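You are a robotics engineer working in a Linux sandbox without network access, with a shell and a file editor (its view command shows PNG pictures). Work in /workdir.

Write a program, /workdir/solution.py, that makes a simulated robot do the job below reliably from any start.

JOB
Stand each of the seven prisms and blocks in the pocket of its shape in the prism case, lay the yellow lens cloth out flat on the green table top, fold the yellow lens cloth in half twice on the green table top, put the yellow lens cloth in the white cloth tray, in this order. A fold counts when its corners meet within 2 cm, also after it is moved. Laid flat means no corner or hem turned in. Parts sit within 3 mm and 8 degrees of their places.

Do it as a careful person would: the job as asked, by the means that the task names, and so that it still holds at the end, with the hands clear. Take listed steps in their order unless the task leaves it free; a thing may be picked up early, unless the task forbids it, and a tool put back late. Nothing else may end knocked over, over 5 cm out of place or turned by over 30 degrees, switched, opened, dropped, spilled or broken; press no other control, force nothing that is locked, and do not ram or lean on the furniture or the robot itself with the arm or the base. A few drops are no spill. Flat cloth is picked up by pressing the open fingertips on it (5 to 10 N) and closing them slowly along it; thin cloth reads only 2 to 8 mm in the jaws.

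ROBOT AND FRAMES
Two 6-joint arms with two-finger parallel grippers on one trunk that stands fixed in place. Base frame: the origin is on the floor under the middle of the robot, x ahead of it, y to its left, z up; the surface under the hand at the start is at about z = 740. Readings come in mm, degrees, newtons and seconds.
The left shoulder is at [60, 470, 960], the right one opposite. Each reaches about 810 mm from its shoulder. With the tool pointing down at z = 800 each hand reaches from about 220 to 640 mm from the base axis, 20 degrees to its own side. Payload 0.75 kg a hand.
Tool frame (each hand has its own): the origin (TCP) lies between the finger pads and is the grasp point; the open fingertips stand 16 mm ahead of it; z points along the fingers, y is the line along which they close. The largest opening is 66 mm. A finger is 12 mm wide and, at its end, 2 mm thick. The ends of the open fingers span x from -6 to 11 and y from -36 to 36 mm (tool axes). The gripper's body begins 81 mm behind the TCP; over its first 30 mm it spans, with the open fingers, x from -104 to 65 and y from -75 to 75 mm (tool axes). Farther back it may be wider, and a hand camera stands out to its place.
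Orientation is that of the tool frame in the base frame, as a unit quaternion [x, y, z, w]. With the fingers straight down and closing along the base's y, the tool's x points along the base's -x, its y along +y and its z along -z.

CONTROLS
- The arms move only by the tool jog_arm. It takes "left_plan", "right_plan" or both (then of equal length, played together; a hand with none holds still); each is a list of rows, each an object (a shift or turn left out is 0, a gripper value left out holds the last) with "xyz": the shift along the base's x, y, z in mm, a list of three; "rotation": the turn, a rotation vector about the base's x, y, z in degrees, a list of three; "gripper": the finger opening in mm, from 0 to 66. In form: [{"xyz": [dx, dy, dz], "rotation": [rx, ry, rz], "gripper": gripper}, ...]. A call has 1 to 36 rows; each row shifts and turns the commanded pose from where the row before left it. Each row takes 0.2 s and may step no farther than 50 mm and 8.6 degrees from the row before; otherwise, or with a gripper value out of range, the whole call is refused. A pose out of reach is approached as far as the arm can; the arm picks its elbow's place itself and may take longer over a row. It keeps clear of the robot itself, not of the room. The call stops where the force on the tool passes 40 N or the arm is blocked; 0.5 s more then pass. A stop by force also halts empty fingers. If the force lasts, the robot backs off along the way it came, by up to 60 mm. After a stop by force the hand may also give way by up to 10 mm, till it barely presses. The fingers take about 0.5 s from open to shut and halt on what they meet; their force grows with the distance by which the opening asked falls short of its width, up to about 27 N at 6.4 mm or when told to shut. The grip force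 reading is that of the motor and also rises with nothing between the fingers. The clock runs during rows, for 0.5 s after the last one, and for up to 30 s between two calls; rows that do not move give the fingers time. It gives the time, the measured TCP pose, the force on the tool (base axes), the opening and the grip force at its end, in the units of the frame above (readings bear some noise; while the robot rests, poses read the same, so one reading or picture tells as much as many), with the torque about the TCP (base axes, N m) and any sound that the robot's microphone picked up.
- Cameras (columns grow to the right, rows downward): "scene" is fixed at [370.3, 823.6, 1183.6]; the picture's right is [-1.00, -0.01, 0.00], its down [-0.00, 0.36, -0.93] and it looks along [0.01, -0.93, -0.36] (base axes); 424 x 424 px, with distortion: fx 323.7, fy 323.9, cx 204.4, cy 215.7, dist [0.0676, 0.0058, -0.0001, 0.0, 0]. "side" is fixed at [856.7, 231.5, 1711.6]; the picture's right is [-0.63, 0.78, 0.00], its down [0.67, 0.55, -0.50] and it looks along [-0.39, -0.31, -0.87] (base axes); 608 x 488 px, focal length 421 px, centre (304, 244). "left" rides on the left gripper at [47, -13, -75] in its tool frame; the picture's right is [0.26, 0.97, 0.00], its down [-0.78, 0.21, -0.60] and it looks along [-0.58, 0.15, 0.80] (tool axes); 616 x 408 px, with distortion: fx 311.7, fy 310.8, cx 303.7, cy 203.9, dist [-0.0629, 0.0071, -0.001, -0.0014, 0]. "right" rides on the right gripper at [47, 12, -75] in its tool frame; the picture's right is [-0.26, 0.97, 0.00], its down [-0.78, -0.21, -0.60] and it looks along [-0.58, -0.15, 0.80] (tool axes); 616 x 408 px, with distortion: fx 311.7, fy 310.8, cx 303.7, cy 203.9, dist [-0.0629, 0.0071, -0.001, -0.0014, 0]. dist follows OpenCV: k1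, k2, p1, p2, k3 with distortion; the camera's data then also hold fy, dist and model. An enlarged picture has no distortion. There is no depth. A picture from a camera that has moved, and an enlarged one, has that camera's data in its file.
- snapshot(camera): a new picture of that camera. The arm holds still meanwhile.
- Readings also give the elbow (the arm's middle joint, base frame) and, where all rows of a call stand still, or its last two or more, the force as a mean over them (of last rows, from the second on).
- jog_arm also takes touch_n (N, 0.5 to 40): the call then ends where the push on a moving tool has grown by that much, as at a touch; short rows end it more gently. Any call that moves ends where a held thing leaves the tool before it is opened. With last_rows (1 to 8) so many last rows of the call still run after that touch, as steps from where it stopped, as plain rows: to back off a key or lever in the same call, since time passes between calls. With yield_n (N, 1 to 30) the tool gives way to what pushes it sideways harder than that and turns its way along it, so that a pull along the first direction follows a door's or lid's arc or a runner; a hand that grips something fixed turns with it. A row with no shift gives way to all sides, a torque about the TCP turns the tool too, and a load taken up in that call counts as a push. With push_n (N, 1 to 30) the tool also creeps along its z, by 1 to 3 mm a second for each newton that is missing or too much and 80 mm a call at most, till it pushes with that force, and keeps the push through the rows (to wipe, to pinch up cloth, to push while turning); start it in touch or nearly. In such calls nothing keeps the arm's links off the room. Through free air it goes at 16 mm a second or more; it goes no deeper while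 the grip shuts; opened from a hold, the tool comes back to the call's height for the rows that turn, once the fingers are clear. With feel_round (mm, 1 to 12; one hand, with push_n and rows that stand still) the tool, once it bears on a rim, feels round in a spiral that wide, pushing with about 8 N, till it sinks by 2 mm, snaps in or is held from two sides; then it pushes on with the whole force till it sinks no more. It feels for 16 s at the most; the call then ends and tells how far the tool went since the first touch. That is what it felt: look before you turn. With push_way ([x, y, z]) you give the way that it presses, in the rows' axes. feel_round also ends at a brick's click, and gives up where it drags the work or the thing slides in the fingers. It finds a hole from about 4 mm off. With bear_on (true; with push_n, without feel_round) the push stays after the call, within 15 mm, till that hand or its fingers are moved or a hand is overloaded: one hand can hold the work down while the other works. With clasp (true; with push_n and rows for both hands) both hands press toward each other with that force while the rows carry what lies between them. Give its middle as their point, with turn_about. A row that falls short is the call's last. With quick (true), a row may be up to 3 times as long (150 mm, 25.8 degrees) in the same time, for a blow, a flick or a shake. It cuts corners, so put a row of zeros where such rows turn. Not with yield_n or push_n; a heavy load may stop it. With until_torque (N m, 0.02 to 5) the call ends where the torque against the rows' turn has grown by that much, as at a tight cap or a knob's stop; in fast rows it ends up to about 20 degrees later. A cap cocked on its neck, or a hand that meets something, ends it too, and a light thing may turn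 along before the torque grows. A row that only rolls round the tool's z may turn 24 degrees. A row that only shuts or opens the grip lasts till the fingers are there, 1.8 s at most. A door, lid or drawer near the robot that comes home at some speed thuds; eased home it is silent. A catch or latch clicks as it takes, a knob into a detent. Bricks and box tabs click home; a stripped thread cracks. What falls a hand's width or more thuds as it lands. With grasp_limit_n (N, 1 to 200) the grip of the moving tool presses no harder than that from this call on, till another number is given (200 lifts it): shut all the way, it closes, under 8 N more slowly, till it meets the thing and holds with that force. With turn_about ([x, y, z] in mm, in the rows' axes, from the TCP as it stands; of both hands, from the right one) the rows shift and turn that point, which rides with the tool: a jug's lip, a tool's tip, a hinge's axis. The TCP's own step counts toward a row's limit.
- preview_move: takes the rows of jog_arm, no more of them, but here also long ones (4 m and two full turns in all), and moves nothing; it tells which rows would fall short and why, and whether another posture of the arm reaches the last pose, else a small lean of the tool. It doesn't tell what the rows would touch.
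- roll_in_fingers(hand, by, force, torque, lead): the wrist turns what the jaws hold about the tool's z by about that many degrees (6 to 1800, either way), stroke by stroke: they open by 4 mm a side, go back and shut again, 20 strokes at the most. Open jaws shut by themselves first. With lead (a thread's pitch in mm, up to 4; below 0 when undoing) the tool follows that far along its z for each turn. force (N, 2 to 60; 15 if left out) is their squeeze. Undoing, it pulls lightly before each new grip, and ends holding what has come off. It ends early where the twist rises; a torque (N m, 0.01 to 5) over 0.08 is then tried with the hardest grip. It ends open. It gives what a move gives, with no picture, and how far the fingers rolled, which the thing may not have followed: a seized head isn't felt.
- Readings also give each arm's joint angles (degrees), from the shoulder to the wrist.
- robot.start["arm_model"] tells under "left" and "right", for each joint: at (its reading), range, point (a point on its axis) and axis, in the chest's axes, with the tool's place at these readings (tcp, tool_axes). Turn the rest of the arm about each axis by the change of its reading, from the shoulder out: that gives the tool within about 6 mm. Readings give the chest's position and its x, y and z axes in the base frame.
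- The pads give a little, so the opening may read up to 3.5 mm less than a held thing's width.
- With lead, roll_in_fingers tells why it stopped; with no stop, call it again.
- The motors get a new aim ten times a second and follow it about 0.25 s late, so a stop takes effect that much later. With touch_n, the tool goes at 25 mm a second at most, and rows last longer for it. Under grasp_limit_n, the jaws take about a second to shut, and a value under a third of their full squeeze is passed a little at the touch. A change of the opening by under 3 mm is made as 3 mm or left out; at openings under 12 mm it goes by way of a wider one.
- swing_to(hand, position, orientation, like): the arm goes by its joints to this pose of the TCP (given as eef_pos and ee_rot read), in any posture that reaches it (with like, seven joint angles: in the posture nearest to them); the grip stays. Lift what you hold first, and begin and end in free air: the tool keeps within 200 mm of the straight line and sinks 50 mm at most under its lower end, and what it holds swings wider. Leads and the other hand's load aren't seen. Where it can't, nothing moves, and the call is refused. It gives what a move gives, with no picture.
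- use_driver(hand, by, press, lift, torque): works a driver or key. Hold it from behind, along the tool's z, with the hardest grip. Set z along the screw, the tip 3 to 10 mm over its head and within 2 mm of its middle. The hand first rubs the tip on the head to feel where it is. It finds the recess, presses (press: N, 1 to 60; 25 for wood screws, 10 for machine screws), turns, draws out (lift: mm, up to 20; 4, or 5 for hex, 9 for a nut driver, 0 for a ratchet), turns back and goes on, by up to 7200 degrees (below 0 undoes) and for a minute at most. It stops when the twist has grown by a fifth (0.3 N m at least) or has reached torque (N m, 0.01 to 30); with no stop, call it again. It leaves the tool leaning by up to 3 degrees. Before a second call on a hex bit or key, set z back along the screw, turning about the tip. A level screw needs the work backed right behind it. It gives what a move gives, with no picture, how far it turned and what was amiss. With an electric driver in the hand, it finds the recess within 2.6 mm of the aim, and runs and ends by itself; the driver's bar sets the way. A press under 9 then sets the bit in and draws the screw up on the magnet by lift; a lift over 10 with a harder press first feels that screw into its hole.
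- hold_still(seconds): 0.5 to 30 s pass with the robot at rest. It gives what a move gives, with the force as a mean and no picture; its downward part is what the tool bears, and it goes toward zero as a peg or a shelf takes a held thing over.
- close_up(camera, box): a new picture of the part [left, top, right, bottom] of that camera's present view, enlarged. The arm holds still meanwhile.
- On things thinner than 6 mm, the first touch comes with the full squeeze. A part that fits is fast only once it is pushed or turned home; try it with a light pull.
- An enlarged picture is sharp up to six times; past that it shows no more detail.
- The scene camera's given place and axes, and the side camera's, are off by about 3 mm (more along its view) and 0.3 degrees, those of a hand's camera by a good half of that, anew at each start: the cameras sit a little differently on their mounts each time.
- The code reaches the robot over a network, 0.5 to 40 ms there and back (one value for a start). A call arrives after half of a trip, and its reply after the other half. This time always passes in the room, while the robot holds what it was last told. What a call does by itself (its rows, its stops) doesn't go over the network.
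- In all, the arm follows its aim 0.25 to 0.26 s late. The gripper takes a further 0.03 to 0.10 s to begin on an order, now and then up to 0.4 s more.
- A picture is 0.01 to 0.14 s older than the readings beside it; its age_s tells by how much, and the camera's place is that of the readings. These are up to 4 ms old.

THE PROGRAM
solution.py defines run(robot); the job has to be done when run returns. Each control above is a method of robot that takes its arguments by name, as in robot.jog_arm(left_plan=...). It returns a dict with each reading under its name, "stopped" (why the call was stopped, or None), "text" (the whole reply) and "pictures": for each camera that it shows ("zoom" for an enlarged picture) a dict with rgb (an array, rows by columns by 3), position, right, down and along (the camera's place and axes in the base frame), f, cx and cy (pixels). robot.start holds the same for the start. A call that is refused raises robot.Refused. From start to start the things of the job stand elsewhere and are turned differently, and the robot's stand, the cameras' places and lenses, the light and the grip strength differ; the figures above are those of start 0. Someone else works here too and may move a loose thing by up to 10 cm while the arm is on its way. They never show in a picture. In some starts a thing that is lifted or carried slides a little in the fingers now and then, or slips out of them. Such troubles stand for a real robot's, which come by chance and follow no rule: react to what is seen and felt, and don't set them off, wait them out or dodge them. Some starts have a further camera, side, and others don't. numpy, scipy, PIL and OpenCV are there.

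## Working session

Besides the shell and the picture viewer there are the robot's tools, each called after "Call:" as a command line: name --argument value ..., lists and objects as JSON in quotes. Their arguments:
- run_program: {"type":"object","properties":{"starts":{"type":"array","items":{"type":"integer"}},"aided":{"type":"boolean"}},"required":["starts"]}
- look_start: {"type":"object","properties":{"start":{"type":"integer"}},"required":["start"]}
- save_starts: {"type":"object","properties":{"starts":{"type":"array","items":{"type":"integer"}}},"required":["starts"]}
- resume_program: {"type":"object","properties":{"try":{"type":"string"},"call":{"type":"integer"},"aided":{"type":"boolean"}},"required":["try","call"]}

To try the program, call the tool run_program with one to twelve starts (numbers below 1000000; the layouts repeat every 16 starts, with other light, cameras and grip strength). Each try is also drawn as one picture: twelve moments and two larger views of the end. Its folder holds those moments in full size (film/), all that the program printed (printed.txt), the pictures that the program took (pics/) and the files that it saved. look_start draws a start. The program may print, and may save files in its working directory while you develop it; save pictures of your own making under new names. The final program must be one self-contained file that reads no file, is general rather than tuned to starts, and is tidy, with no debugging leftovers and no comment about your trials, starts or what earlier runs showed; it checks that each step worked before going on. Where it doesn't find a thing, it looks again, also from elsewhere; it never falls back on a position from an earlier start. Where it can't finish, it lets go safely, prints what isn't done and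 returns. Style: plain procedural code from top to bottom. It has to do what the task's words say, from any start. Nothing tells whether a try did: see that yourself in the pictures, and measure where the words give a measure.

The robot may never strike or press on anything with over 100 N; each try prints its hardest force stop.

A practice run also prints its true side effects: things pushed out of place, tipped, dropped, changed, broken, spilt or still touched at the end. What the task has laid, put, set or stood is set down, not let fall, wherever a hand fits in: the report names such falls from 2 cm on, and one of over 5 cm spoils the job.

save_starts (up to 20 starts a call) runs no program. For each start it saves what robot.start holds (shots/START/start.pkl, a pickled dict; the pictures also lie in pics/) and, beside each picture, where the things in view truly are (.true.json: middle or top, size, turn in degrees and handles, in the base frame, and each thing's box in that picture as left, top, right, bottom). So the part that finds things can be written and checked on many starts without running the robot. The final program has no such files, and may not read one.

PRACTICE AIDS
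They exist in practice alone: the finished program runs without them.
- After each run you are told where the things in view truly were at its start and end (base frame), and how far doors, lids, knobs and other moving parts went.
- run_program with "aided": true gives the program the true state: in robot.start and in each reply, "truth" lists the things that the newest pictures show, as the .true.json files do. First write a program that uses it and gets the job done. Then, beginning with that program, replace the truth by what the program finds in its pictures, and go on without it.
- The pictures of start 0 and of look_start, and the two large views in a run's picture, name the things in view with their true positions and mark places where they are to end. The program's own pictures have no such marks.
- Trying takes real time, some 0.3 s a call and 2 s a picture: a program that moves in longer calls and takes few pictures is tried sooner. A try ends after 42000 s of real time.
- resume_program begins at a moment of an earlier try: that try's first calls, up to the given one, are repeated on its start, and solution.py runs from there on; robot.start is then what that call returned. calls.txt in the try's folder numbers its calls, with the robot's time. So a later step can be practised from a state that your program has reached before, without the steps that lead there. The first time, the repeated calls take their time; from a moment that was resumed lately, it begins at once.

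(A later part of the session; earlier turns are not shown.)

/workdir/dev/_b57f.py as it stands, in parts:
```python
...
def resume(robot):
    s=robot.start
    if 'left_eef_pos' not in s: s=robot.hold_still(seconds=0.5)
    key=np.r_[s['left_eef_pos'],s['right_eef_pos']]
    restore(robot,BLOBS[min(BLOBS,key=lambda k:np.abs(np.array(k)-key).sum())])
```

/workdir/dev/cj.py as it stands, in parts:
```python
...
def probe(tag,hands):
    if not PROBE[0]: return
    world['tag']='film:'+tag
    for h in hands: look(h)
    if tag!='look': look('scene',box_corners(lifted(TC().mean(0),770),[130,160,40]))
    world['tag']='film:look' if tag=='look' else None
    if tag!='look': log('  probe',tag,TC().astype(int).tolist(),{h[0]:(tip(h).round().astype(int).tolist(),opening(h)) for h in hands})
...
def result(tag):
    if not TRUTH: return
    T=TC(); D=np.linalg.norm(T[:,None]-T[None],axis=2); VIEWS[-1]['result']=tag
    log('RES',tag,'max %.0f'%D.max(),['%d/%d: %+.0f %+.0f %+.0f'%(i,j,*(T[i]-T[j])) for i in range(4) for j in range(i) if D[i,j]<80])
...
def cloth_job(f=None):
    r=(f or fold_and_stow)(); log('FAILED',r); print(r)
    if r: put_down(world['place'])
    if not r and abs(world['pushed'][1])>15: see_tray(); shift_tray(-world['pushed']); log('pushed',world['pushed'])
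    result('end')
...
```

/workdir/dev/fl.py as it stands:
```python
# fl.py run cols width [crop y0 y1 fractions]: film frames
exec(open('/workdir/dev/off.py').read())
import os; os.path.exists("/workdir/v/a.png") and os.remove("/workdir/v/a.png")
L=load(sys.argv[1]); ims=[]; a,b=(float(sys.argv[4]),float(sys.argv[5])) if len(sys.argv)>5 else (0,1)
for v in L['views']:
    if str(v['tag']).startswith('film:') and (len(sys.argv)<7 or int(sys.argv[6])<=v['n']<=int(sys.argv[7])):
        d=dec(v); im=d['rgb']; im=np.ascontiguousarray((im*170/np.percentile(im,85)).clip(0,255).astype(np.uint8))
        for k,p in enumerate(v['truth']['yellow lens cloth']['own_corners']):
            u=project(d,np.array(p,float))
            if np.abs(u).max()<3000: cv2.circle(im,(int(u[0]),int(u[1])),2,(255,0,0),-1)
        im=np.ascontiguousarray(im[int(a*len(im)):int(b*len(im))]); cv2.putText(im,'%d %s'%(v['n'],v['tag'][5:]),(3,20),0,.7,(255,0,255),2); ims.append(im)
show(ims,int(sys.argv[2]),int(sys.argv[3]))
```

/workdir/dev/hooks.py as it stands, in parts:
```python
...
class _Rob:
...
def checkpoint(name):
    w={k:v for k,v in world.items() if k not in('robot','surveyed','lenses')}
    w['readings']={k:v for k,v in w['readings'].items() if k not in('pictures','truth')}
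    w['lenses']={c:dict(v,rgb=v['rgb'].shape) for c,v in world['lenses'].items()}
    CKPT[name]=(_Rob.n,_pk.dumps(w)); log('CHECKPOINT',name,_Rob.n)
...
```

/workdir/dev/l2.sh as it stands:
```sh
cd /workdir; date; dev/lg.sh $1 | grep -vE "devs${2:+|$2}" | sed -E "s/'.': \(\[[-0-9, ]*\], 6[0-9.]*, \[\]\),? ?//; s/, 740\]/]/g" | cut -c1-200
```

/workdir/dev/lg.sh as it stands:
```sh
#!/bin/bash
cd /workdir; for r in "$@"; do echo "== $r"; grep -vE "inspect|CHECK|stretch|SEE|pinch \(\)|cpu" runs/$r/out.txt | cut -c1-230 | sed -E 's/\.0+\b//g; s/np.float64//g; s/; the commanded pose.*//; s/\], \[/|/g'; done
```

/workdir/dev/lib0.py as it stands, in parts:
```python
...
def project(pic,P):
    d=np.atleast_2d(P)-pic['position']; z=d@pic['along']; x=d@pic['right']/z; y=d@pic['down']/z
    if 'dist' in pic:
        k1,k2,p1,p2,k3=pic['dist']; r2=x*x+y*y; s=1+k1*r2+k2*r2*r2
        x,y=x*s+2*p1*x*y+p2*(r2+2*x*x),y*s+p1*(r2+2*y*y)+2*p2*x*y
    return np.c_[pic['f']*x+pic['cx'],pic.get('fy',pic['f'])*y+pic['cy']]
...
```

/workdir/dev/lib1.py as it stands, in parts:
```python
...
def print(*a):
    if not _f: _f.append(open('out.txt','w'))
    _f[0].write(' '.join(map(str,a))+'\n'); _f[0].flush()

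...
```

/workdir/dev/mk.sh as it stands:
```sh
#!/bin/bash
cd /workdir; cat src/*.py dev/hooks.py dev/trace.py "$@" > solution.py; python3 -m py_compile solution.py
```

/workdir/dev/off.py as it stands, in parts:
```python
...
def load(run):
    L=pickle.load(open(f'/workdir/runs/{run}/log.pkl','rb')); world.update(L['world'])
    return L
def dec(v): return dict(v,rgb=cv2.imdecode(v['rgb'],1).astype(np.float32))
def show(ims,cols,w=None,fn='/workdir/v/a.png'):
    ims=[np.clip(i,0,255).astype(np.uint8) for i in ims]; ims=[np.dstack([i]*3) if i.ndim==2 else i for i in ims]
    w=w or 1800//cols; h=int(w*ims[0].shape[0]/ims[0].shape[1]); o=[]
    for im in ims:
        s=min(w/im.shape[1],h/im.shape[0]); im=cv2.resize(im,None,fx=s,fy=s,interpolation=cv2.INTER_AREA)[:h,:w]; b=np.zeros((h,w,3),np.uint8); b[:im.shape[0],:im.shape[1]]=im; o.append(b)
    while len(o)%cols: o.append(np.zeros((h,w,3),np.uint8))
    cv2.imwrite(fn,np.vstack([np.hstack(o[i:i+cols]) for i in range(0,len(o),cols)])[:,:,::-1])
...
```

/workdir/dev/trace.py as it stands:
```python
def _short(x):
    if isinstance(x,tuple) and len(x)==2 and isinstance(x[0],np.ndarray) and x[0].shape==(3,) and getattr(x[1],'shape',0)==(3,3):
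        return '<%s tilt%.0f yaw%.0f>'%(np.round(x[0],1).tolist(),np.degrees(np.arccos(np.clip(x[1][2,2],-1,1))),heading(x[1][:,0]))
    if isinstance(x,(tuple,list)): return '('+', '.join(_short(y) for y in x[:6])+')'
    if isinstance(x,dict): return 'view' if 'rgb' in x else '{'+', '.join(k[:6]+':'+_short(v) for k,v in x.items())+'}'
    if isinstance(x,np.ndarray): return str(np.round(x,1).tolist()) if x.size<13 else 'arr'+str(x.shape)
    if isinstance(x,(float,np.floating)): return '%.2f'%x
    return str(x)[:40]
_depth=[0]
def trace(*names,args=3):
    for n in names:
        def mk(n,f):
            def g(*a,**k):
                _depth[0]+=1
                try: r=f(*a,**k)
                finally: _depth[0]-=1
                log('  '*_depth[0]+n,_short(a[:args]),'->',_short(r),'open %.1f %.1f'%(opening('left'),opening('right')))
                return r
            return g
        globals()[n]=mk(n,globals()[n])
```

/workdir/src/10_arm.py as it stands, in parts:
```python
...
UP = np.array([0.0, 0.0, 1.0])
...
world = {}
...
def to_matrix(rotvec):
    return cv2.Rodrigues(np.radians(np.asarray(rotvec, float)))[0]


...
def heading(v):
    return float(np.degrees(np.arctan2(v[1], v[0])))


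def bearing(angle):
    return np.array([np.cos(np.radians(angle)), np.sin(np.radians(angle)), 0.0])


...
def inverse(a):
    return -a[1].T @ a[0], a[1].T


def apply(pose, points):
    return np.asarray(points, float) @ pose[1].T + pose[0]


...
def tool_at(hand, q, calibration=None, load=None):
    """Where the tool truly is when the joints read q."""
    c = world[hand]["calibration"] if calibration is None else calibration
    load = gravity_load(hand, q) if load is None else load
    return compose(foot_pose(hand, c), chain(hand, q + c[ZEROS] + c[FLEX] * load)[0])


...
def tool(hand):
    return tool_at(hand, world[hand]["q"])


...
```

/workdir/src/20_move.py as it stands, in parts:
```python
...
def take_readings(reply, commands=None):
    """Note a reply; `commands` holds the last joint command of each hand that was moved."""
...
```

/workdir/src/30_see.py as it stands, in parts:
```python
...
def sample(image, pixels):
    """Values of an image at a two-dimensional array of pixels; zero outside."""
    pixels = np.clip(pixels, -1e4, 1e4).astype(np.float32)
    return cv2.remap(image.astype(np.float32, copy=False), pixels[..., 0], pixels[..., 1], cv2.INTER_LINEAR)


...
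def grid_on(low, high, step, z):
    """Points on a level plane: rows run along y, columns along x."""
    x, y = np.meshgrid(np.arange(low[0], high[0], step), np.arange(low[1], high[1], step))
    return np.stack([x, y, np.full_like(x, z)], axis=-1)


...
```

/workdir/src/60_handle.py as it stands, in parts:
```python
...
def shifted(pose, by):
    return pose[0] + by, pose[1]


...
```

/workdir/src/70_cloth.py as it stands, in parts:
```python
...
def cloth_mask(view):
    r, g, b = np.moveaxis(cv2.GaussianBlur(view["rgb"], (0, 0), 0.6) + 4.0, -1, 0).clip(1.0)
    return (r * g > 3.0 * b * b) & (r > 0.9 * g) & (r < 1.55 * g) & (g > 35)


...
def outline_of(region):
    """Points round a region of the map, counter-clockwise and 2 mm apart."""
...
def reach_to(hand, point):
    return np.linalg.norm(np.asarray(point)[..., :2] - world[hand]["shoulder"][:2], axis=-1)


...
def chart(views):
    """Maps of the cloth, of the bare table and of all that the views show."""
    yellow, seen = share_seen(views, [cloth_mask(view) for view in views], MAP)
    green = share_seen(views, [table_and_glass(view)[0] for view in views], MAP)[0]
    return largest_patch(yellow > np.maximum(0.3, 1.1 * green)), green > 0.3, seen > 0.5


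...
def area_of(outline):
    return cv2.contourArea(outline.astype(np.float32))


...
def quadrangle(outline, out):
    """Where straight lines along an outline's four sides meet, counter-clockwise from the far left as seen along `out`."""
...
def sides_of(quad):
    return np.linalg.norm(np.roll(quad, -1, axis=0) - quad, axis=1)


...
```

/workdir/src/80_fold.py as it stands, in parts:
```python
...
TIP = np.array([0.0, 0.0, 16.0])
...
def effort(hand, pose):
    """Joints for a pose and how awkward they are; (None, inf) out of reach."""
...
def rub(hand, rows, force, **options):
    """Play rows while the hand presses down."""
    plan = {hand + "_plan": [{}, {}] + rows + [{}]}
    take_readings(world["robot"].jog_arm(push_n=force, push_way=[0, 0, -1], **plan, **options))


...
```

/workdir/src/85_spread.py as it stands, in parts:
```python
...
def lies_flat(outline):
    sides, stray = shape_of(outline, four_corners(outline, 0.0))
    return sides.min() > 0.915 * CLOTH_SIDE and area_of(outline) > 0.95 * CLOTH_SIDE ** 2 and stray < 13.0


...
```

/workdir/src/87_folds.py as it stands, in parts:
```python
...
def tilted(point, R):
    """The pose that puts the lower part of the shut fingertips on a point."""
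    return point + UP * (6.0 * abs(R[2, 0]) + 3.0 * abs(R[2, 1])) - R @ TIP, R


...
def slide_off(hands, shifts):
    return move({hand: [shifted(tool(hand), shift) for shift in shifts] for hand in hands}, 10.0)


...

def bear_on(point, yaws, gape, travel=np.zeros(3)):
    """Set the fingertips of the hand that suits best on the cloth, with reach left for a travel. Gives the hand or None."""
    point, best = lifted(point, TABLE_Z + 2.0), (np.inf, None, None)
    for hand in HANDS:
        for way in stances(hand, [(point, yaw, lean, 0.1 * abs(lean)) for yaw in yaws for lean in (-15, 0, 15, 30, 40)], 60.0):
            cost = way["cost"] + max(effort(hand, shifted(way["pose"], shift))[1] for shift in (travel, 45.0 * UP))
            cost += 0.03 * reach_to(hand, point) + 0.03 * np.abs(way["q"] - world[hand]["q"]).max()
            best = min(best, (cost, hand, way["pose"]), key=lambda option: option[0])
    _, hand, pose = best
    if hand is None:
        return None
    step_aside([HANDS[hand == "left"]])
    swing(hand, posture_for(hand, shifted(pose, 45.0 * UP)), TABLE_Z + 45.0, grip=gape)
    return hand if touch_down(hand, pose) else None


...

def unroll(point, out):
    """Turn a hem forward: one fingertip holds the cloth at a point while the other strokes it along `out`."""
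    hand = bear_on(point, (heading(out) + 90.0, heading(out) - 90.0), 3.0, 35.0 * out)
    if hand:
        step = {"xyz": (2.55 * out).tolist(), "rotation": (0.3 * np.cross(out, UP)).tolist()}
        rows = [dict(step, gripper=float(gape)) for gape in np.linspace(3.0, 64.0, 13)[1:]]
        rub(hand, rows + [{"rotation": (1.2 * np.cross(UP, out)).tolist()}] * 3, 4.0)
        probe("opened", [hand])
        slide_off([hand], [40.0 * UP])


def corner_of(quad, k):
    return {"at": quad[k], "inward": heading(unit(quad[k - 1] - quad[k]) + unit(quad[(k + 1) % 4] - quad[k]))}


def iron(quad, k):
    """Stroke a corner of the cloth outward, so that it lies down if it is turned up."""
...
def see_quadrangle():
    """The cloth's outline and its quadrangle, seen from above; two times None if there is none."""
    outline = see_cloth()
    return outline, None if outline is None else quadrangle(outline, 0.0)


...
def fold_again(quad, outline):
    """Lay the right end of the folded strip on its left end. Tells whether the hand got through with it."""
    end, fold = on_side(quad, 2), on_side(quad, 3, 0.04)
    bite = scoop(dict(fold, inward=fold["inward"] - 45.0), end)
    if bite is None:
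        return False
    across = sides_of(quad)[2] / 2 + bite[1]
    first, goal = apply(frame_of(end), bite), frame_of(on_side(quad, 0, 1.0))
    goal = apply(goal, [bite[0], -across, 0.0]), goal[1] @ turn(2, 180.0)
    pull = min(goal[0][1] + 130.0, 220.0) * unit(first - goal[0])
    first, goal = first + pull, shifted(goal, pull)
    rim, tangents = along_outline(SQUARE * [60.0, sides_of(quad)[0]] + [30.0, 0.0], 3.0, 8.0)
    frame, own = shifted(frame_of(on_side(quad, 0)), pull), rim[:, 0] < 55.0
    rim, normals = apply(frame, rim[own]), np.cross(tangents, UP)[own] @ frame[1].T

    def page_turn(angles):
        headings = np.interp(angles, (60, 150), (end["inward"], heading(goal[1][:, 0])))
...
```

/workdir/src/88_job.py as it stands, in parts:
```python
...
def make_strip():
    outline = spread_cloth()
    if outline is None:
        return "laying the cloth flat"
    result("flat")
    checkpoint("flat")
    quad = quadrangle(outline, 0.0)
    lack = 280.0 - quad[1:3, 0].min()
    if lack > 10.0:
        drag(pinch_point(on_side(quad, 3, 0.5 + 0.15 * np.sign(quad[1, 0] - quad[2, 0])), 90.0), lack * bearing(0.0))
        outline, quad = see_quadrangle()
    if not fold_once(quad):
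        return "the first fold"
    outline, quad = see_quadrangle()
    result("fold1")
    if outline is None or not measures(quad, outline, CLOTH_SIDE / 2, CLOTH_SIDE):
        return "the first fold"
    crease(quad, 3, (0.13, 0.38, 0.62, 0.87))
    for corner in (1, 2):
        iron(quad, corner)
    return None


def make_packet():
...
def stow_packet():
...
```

View /workdir/v/a.png

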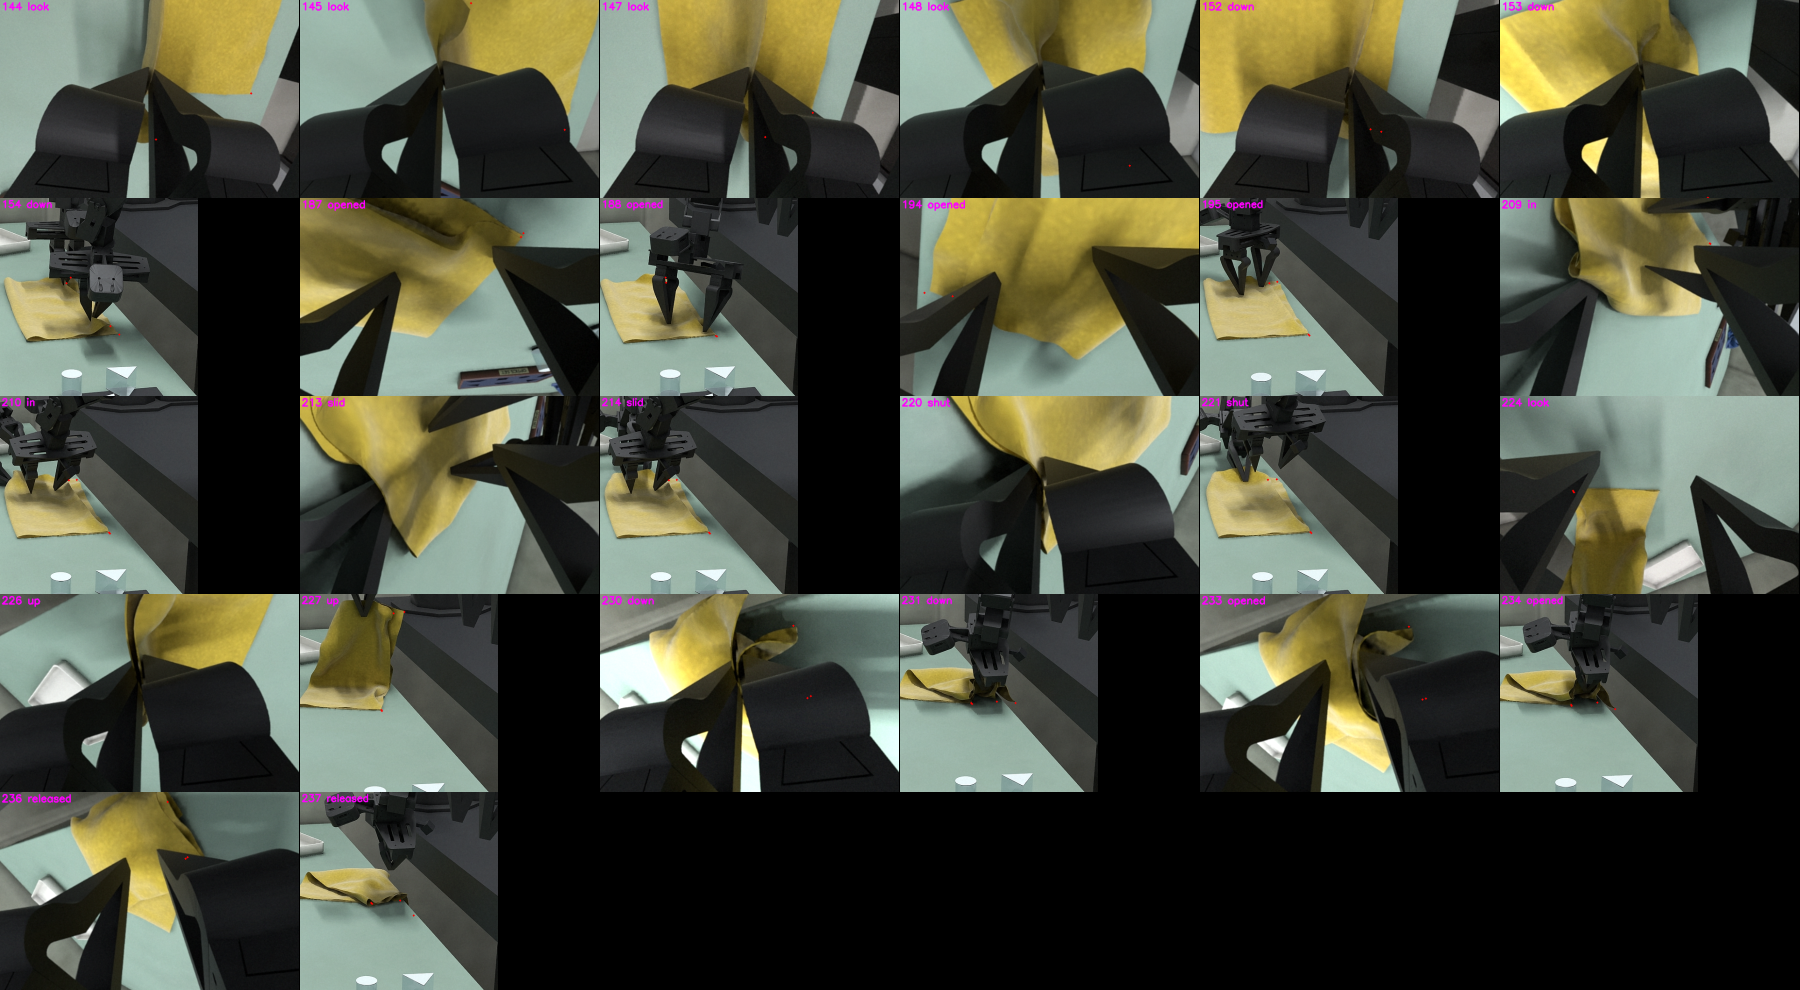

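```bash
cd /workdir && python3 - <<'E'
p='/workdir/src/87_folds.py'; s=open(p).read()
s=s.replace("across = sides_of(quad)[2] / 2 + bite[1]","across = sides_of(quad)[2] / 2 - bite[1]").replace("[bite[0], -across, 0.0]","[bite[0], across, 0.0]")
s=s.replace('''def bear_on(point, yaws, gape, travel=np.zeros(3)):''','''def bear_on(point, yaws, gape, travel=np.zeros(3), roll=np.zeros(3)):''')
s=s.replace('''            cost = way["cost"] + max(effort(hand, shifted(way["pose"], shift))[1] for shift in (travel, 45.0 * UP))
            cost += 0.03 * reach_to(hand, point) + 0.03 * np.abs(way["q"] - world[hand]["q"]).max()
            best = min(best, (cost, hand, way["pose"]), key=lambda option: option[0])''','''            pose = tilted(point, to_matrix(roll) @ way["pose"][1])
            cost = way["cost"] + max(effort(hand, shifted(pose, shift))[1] for shift in (-4.0 * UP, travel, 45.0 * UP))
            cost += 0.03 * reach_to(hand, point) + 0.03 * np.abs(way["q"] - world[hand]["q"]).max()
            best = min(best, (cost, hand, pose), key=lambda option: option[0])''')
a=s.index('def unroll'); b=s.index('def corner_of')
s=s[:a]+'''def unroll(point, out):
    """Turn a hem forward: one fingertip holds the cloth at a point while the other sweeps over it along `out`."""
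    axis = np.cross(out, UP)
    hand = bear_on(point, (heading(out) + 90.0, heading(out) - 90.0), 14.0, 30.0 * out, 12.0 * axis)
    if hand:
        gapes = np.linspace(14.0, 64.0, 11)
        rolls = np.diff(np.interp(gapes, (14.0, 24.0, 44.0, 64.0), (12.0, 12.0, 8.0, 6.0)))
        rows = [{"xyz": (2.5 * out).tolist(), "rotation": (roll * axis).tolist(), "gripper": float(gape)}
                for gape, roll in zip(gapes[1:], rolls)]
        probe("set", [hand])
        rub(hand, rows + [{}] + [{"rotation": (-2.0 * axis).tolist()}] * 3, 3.0, turn_about=(tool(hand)[1] @ TIP).tolist())
        probe("opened", [hand])
        slide_off([hand], [40.0 * UP])


'''+s[b:]
open(p,'w').write(s)
p='/workdir/src/88_job.py'; s=open(p).read()
s=s.replace('''    outline, quad = see_quadrangle()
    result("fold1")''','''    return press_strip()


def press_strip():
    checkpoint("fold1")
    outline, quad = see_quadrangle()
    result("fold1")''')
open(p,'w').write(s)
E
cat > dev/e70.py <<'E'
def main(robot):
    resume(robot); _Rob.n=156; take_readings(robot.hold_still(seconds=0.5)); world['cloth']=world['strip place']
    cloth_job(lambda: press_strip() or make_packet() or stow_packet())
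E
dev/mk.sh dev/_b57f.py dev/cj.py dev/e70.py
```

```text
(no output)
```

Call:
resume_program --try "083_start57" --call 156 --aided true

```text
start 57: the program ran to its end; ended at 560 s after 161 calls; force stops 0; side effects: none; picture: runs/084_start57/film.png
truly, at the start (base frame, mm): prism case middle [569.0, 392.0, 749.0], turned -59.0 degrees; triangular prism middle [315.0, 281.0, 761.0], turned 114.0 degrees; half round block middle [309.0, 476.0, 761.0], turned -99.0 degrees; right angle prism middle [373.0, 485.0, 761.0], turned -81.0 degrees; oblong block middle [304.0, 396.0, 761.0], turned -11.0 degrees; round rod lens middle [386.0, 278.0, 761.0], turned 14.0 degrees; splitter cube middle [367.0, 428.0, 761.0], turned -71.0 degrees; trapezoid prism middle [366.0, 366.0, 761.0], turned -103.0 degrees; yellow lens cloth middle [656.0, -263.0, 757.0], its own corners [[602.0, -205.0, 741.0], [672.0, -231.0, 741.0], [726.0, -388.0, 741.0], [670.0, -214.0, 746.0]], 20% lying open; green table top top [635.0, 350.0, 740.0], turned -90.0 degrees; white cloth tray inside top [387.0, -147.0, 743.0], turned -72.0 degrees; white cloth tray middle [387.0, -147.0, 752.0], turned -72.0 degrees; black pad middle [337.0, 400.0, 743.0], turned -91.0 degrees
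truly, at the end (base frame, mm): prism case middle [569.0, 392.0, 749.0], turned -59.0 degrees; triangular prism middle [315.0, 281.0, 761.0], turned 114.0 degrees; half round block middle [309.0, 476.0, 761.0], turned -99.0 degrees; right angle prism middle [373.0, 485.0, 761.0], turned -81.0 degrees; oblong block middle [304.0, 396.0, 761.0], turned -11.0 degrees; round rod lens middle [386.0, 278.0, 761.0], turned 14.0 degrees; splitter cube middle [367.0, 428.0, 761.0], turned -71.0 degrees; trapezoid prism middle [366.0, 366.0, 761.0], turned -103.0 degrees; yellow lens cloth middle [364.0, -180.0, 751.0], its own corners [[266.0, -163.0, 760.0], [281.0, -148.0, 745.0], [281.0, -162.0, 746.0], [271.0, -147.0, 749.0]], 25% lying open; green table top top [635.0, 350.0, 740.0], turned -90.0 degrees; white cloth tray inside top [369.0, -160.0, 743.0], turned -69.0 degrees; white cloth tray middle [369.0, -160.0, 752.0], turned -69.0 degrees
None
```

```bash
cd /workdir && dev/l2.sh 084_start57; python3 dev/fl.py 084_start57 6 300
```

```text
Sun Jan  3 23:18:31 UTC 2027
== 084_start57
[161 293s] RES fold1 max 281 ['2/1: +4 -2 +1', '3/0: -4 +2 +11']
[161 293s] MEASURES [142. 286. 140. 295.] 11
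[161 293s]    verdict True true 12
[188 342s]   probe set [[263, -209, 741|262, 77, 741|267, 74, 742|279, -204, 743]] {'l': ([318, 25, 743], 13.7)}
[191 347s]   probe opened [[261, -210, 741|268, 71, 740|272, 72, 741|277, -206, 743]] {'l': ([305, 38, 741], 63.4)}
[198 362s]   probe set [[262, -210, 741|267, 73, 741|271, 73, 742|278, -205, 744]] {'r': ([314, -159, 742], 13.3)}
[201 366s]   probe opened [[267, -208, 740|266, 73, 741|270, 74, 742|280, -200, 741]] {'r': ([299, -174], 63.5)}
[205 372s] RES creased1 max 285 ['2/1: +3 +1 +1', '3/0: +13 +8 +1']
[205 372s] MEASURES [143. 284. 141. 294.] 6
[205 372s]    verdict True true 15
[216 391s]   probe in [[270, -215, 741|268, 71, 741|271, 72, 742|284, -208, 743]] {'r': ([382, -165, 768], 65.3)}
[220 398s]   probe slid [[269, -214, 741|268, 71, 741|272, 72, 742|282, -206, 742]] {'r': ([342, -167, 768], 64.3)}
[225 410s] scooped [21.44  9.27  0.  ] 2.20
[227 410s]   probe shut [[272, -216, 741|268, 71, 741|271, 72, 742|289, -209, 743]] {'r': ([339, -180, 746], 2.2)}
[230 418s]    displacement [ -4.19 -18.12  -5.89] 65 87 0.67
[230 418s]    true [[254, -244, 871|264, -128, 741|268, -127, 742|266, -207, 872]]
[233 422s]   probe up [[254, -244, 871|264, -128, 741|268, -127, 742|266, -207, 872]] {'r': ([325, -231, 854], 1.8)}
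[236 425s]   probe down [[260, -120, 767|264, -128, 741|267, -127, 742|273, -114, 762]] {'r': ([329, -147, 752], 1.8)}
[239 427s]   probe opened [[253, -122, 759|263, -130, 741|266, -129, 742|268, -115, 753]] {'r': ([326, -154, 747], 19.4)}
[242 429s]   probe released [[251, -121, 755|263, -130, 741|266, -130, 743|264, -113, 744]] {'r': ([330, -115, 804], 19.6)}
[242 429s] fold_again () -> True open 65.5 19.6
[245 433s] RES fold2 max 21 ['1/0: +12 -9 -14', '2/0: +15 -9 -12', '2/1: +3 +0 +2', '3/0: +13 +8 -11', '3/1: +1 +17 +3', '3/2: -2 +17 +1']
[245 433s] MEASURES [160. 150. 138. 157.] 18
[245 433s]    verdict True true 21
[261 460s]   probe set [[257, -121, 760|264, -132, 741|267, -131, 743|266, -113, 747]] {'r': ([307, -156, 743], 13.9)}
[264 464s]   probe opened [[254, -122, 741|267, -133, 741|270, -132, 742|268, -114, 741]] {'r': ([289, -141, 742], 63.9)}
[270 473s] RES creased2 max 21 ['1/0: +12 -12 -11', '2/0: +15 -11 -10', '2/1: +3 +1 +1', '3/0: +13 +7 -9', '3/1: +1 +19 +2', '3/2: -2 +18 +1']
[270 473s] MEASURES [158. 148. 140. 160.] 16
[270 473s]    verdict True true 21
[276 488s] drag () -> None open 65.5 40
[279 491s] RES creased2 max 21 ['1/0: +12 -11 -11', '2/0: +16 -10 -10', '2/1: +4 +1 +1', '3/0: +13 +8 -9', '3/1: +1 +19 +2', '3/2: -3 +18 +1']
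[279 491s] MEASURES [158. 150. 139. 158.] 16
[279 491s]    verdict True true 21
[289 510s]   probe in [[262, 15, 753|273, 4, 741|276, 5, 742|274, 23, 744]] {'r': ([346, -76, 769], 65.9)}
[291 510s]   probe slid [[262, 15, 753|273, 4, 741|276, 5, 742|274, 23, 744]] {'r': ([346, -76, 769], 65.9)}
[294 518s] scooped [25.78 -0.63  0.  ] 7.60
[296 518s]   probe shut [[259, 8, 757|271, 3, 741|273, 1, 742|270, 20, 745]] {'r': ([352, -84, 750], 7.6)}
[300 528s]   probe down [[332, -500, 760|348, -487, 745|348, -500, 745|337, -484, 750]] {'r': ([455, -546, 751], 5)}
[304 531s]   probe back [[337, -509, 761|351, -493, 745|352, -507, 746|341, -493, 750]] {'r': ([463, -557, 749], 24.1)}
[305 534s] stow () -> True open 45.5 24.1
[307 537s] RES stowed max 26 ['1/0: +15 +16 -14', '2/0: +15 +2 -13', '2/1: +0 -14 +1', '3/0: +5 +17 -10', '3/1: -10 +1 +4', '3/2: -10 +15 +3']
[307 537s] MEASURES [160. 134. 140. 139.] 14
[307 537s]    verdict True true 26
[307 537s] FAILED None
[314 556s] push_tray () -> True open 65.5 59.9
[317 560s] tray [ 370. -158.  743.] 21 [-18. -12.   0.]
[317 560s] pushed [-18. -12.   0.]
[317 560s] RES end max 26 ['1/0: +15 +15 -15', '2/0: +15 +1 -14', '2/1: +0 -14 +1', '3/0: +5 +16 -11', '3/1: -10 +1 +4', '3/2: -10 +15 +3']
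```

View /workdir/v/a.png

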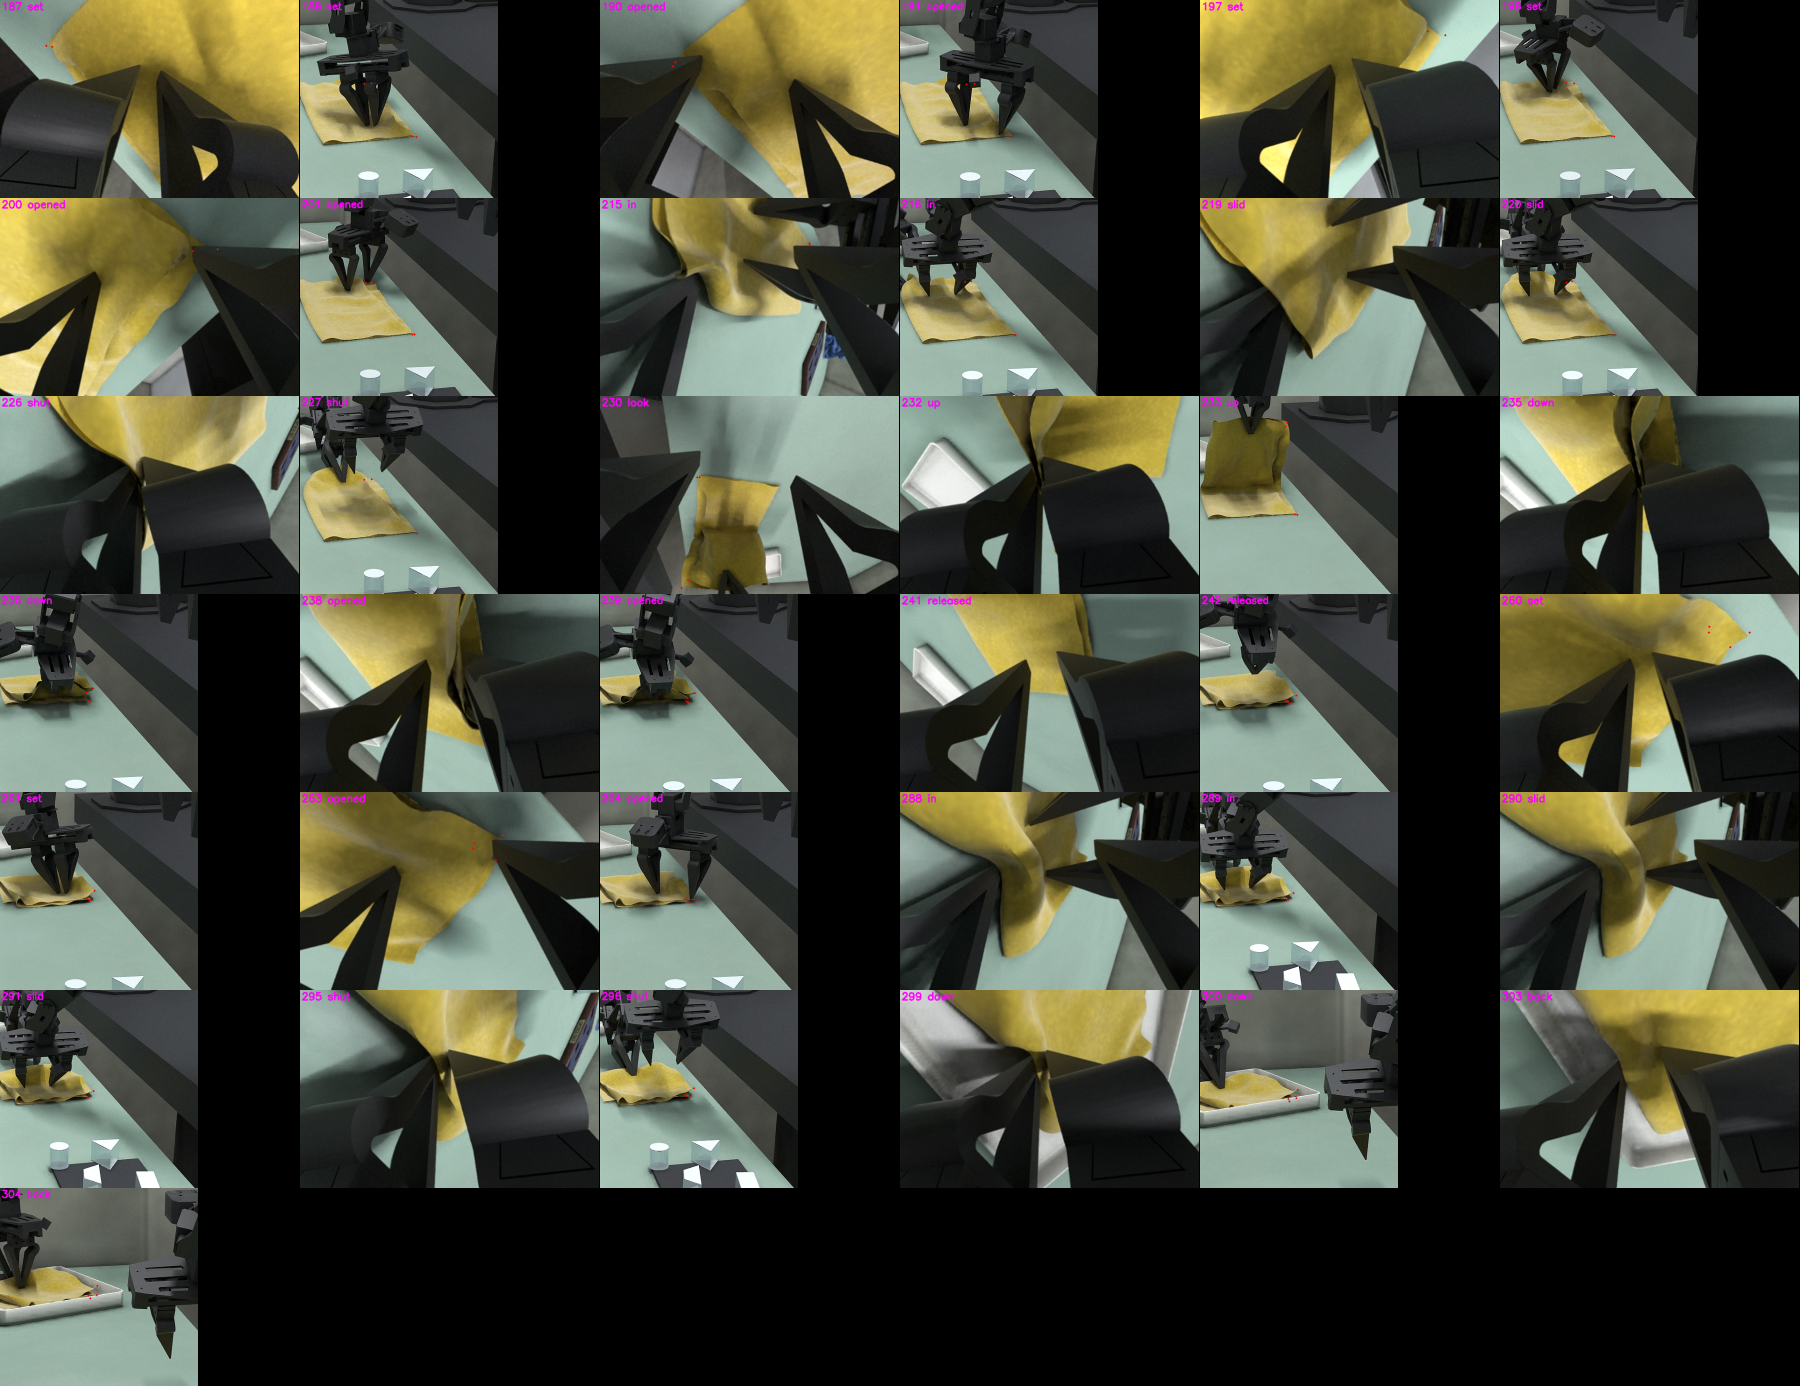

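```bash
cd /workdir && cat > /tmp/t1.py <<'E'
exec(open('/workdir/dev/off.py').read())
L=load('084_start57')
w=pickle.loads(L['ckpt']['landed'][1]); P=w['right']['stance']['pose']; print('goal tip',apply(P,TIP),heading(P[1][:,0]))
ims=[]
for v in L['views']:
    if v['n'] in (204,205,230,244,245) :
        d=dec(v); T=np.array(v['truth']['yellow lens cloth']['own_corners'])
        G=grid_on((200,-330),(500,120),0.75,741.5); im=np.ascontiguousarray(sample(d['rgb'],project(d,G)).clip(0,255).astype(np.uint8))
        px=lambda p:(int((p[0]-200)/.75),int((p[1]+330)/.75))
        for p in T: cv2.circle(im,px(p),3,(255,0,0),-1)
        if 'fit' in v:
            for p in v['fit'][0]: cv2.circle(im,px(p),1,(0,0,255),-1)
            for p in v['fit'][1]: cv2.circle(im,px(p),1,(255,0,255),-1)
        ims.append(im[::-1])
    if v['camera']=='right' and v['n'] in (215,219,226,232,235,238):
        p=tool_at('right',v['q']); print(v['n'],apply(p,TIP),heading(p[1][:,0]),p[1][2], apply(inverse(p),v['truth']['yellow lens cloth']['own_corners'])[[0,3]]-TIP)
show(ims,5,360)
E
python3 /tmp/t1.py
```

```text
goal tip [ 327.63 -147.05  750.5 ] 177.28744526591225
215 [ 381.96 -164.69  768.24] -135.73657187283595 [-0.01  0.84 -0.55] [[115.46   0.85  49.75]
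 [100.54  -0.16  44.73]]
219 [ 342.01 -166.56  768.12] 179.49994767112582 [-0.01  0.84 -0.54] [[ 72.79 -48.28 -26.23]
 [ 60.85 -43.15 -19.88]]
226 [ 339.2  -179.78  746.44] -179.75378277474468 [-0.01  0.68 -0.73] [[ 67.41 -29.47 -21.09]
 [ 50.36 -23.17 -17.68]]
232 [ 325.25 -230.59  854.12] 179.97876657418416 [ 0.   -0.28 -0.96] [[ 71.3  -17.59 -12.15]
 [ 59.32  17.62 -23.6 ]]
235 [ 328.55 -147.11  751.55] 177.58553815991831 [-0.   -0.5  -0.86] [[ 69.58  13.03 -25.72]
 [ 56.86  21.22 -24.65]]
238 [ 325.62 -153.77  746.7 ] 177.64197243824867 [ 0.   -0.51 -0.86] [[ 73.87  18.43 -25.26]
 [ 59.17  28.04 -23.99]]
```

View /workdir/v/a.png

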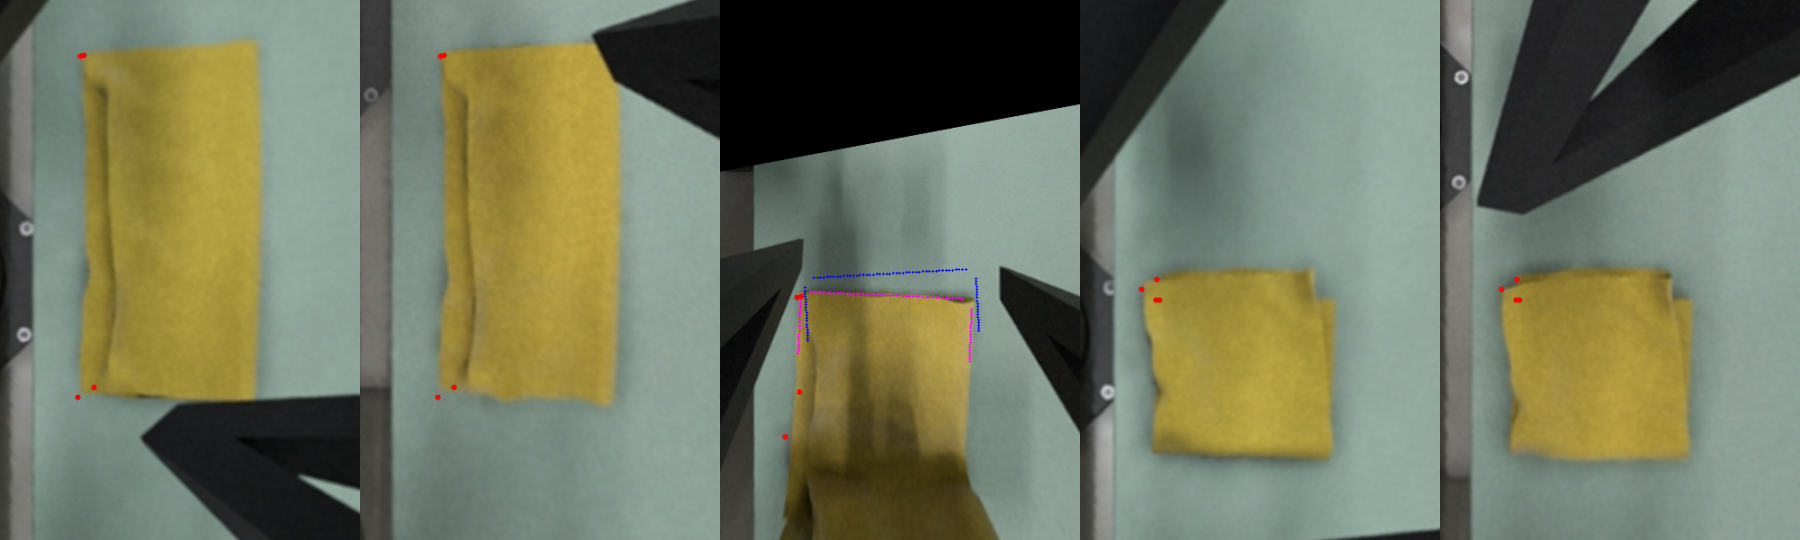

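```bash
cd /workdir && cat dev/sv.py; cat > dev/ov.py <<'E'
# nearly open states with quadrangle and cuts:  ov.py cols w RUN...
exec(open('/workdir/dev/off.py').read())
ims=[]
for run in sys.argv[3:]:
    L=load(run); groups=[]
    for v in L['views']:
        if v['tag']=='watch':
            if groups and v['n']-groups[-1][-1]['n']<=2: groups[-1].append(v)
            else: groups.append([v])
    for g in groups:
        V=[dec(v) for v in g]; cloth=chart(V)[0]
        if not cloth.any(): continue
        o=outline_of(cloth); a=area_of(o)/290**2
        if a<0.76: continue
        q=quadrangle(o,0.); c=o.mean(0); G=grid_on(c-200,c+200,1.6,741.5)
        d=max(V,key=lambda d:(sample(cloth_mask(d),project(d,G))).sum())
        im=np.ascontiguousarray(sample(d['rgb'],project(d,G)).clip(0,255).astype(np.uint8)); px=lambda p:tuple(((p[:2]-c+200)/1.6).astype(int).tolist())
        cv2.polylines(im,[np.array([px(p) for p in q])],True,(0,0,255),1)
        t=g[-1]['truth'].get('yellow lens cloth')
        if t:
            for p in np.array(t['own_corners']): cv2.circle(im,px(p),3,(255,0,0) if p[2]>741.5 else (0,0,0),-1)
        cut=[((o-q[k])@bearing(corner_of(q,k)['inward'])[:2]).min() for k in range(4)]
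        cv2.putText(im,'%s:%d a%.2f%s'%(run[9:],g[-1]['n'],a,' F'*int(lies_flat(o))),(2,14),0,.5,(255,0,255),2); cv2.putText(im,' '.join('%d'%x for x in cut),(2,244),0,.55,(255,0,255),2)
        ims.append(im)
print(len(ims)); show(ims,int(sys.argv[1]),int(sys.argv[2]))
E
python3 dev/ov.py 10 180 $(ls runs | grep ^077)
```

```text
# sv.py cols width run[:from:to]... : top views of each see_cloth, with the spots chosen next
exec(open('/workdir/dev/off.py').read())
import os,re; os.path.exists("/workdir/v/a.png") and os.remove("/workdir/v/a.png")
ims=[]; W=400
for spec in sys.argv[3:]:
    r,a,b=(spec.split(':')+['0','9999'])[:3]; L=load(r); V=L['views']; lines=open(f'/workdir/runs/{r}/out.txt').read().split('\n')
    for i,l in enumerate(lines):
        if 'SEE area' not in l: continue
        n=int(l[1:].split()[0])
        if not int(a)<=n<=int(b): continue
        vs=[dec(v) for v in V if v['tag']=='watch' and n-2<v['n']<=n]; v=vs[-1]
        T=np.array(v['truth']['yellow lens cloth']['own_corners']); c=np.array(v['truth']['yellow lens cloth']['centre']); h=205
        G=np.stack(np.meshgrid(np.linspace(h,-h,W),np.linspace(h,-h,W),indexing='ij'),-1)+c[:2]; im=np.zeros((W,W,3),np.float32)
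        for d in sorted(vs,key=lambda d:-np.linalg.norm(d['pose'][0][:2]-c[:2])):
            px=project(d,np.dstack([G,np.full(G.shape[:2],742.)])).astype(np.float32)
            ok=inside(d,px)&(sample(finger_mask(d),px)<.5); p=cv2.remap(d['rgb'],px[...,0],px[...,1],cv2.INTER_CUBIC)
            if ok.any(): im[ok]=(p*200/np.percentile(p[ok][...,0],92))[ok]
        im=np.ascontiguousarray(im.clip(0,255).astype(np.uint8)); P=lambda p:(int((c[1]+h-p[1])*W/2/h),int((c[0]+h-p[0])*W/2/h))
        for k,p in enumerate(T): cv2.circle(im,P(p),3,[(255,0,0),(0,0,255),(0,0,0),(255,0,255)][k],-1)
        for m in lines[i+1:i+4]:
            if 'CHOSE' in m:
                for hd,x,y in re.findall(r"'(l|r)\w+': \(\[([-\d.]+), ([-\d.]+)",m): cv2.circle(im,P((float(x),float(y))),11,(255,255,255) if hd=='l' else (255,0,0),1)
        cv2.putText(im,'%s %d %s'%(r[9:],n,l.split('area ')[1][:4]),(3,18),0,.65,(255,0,255),2); ims.append(im)
show(ims,int(sys.argv[1]),int(sys.argv[2]))
54
```

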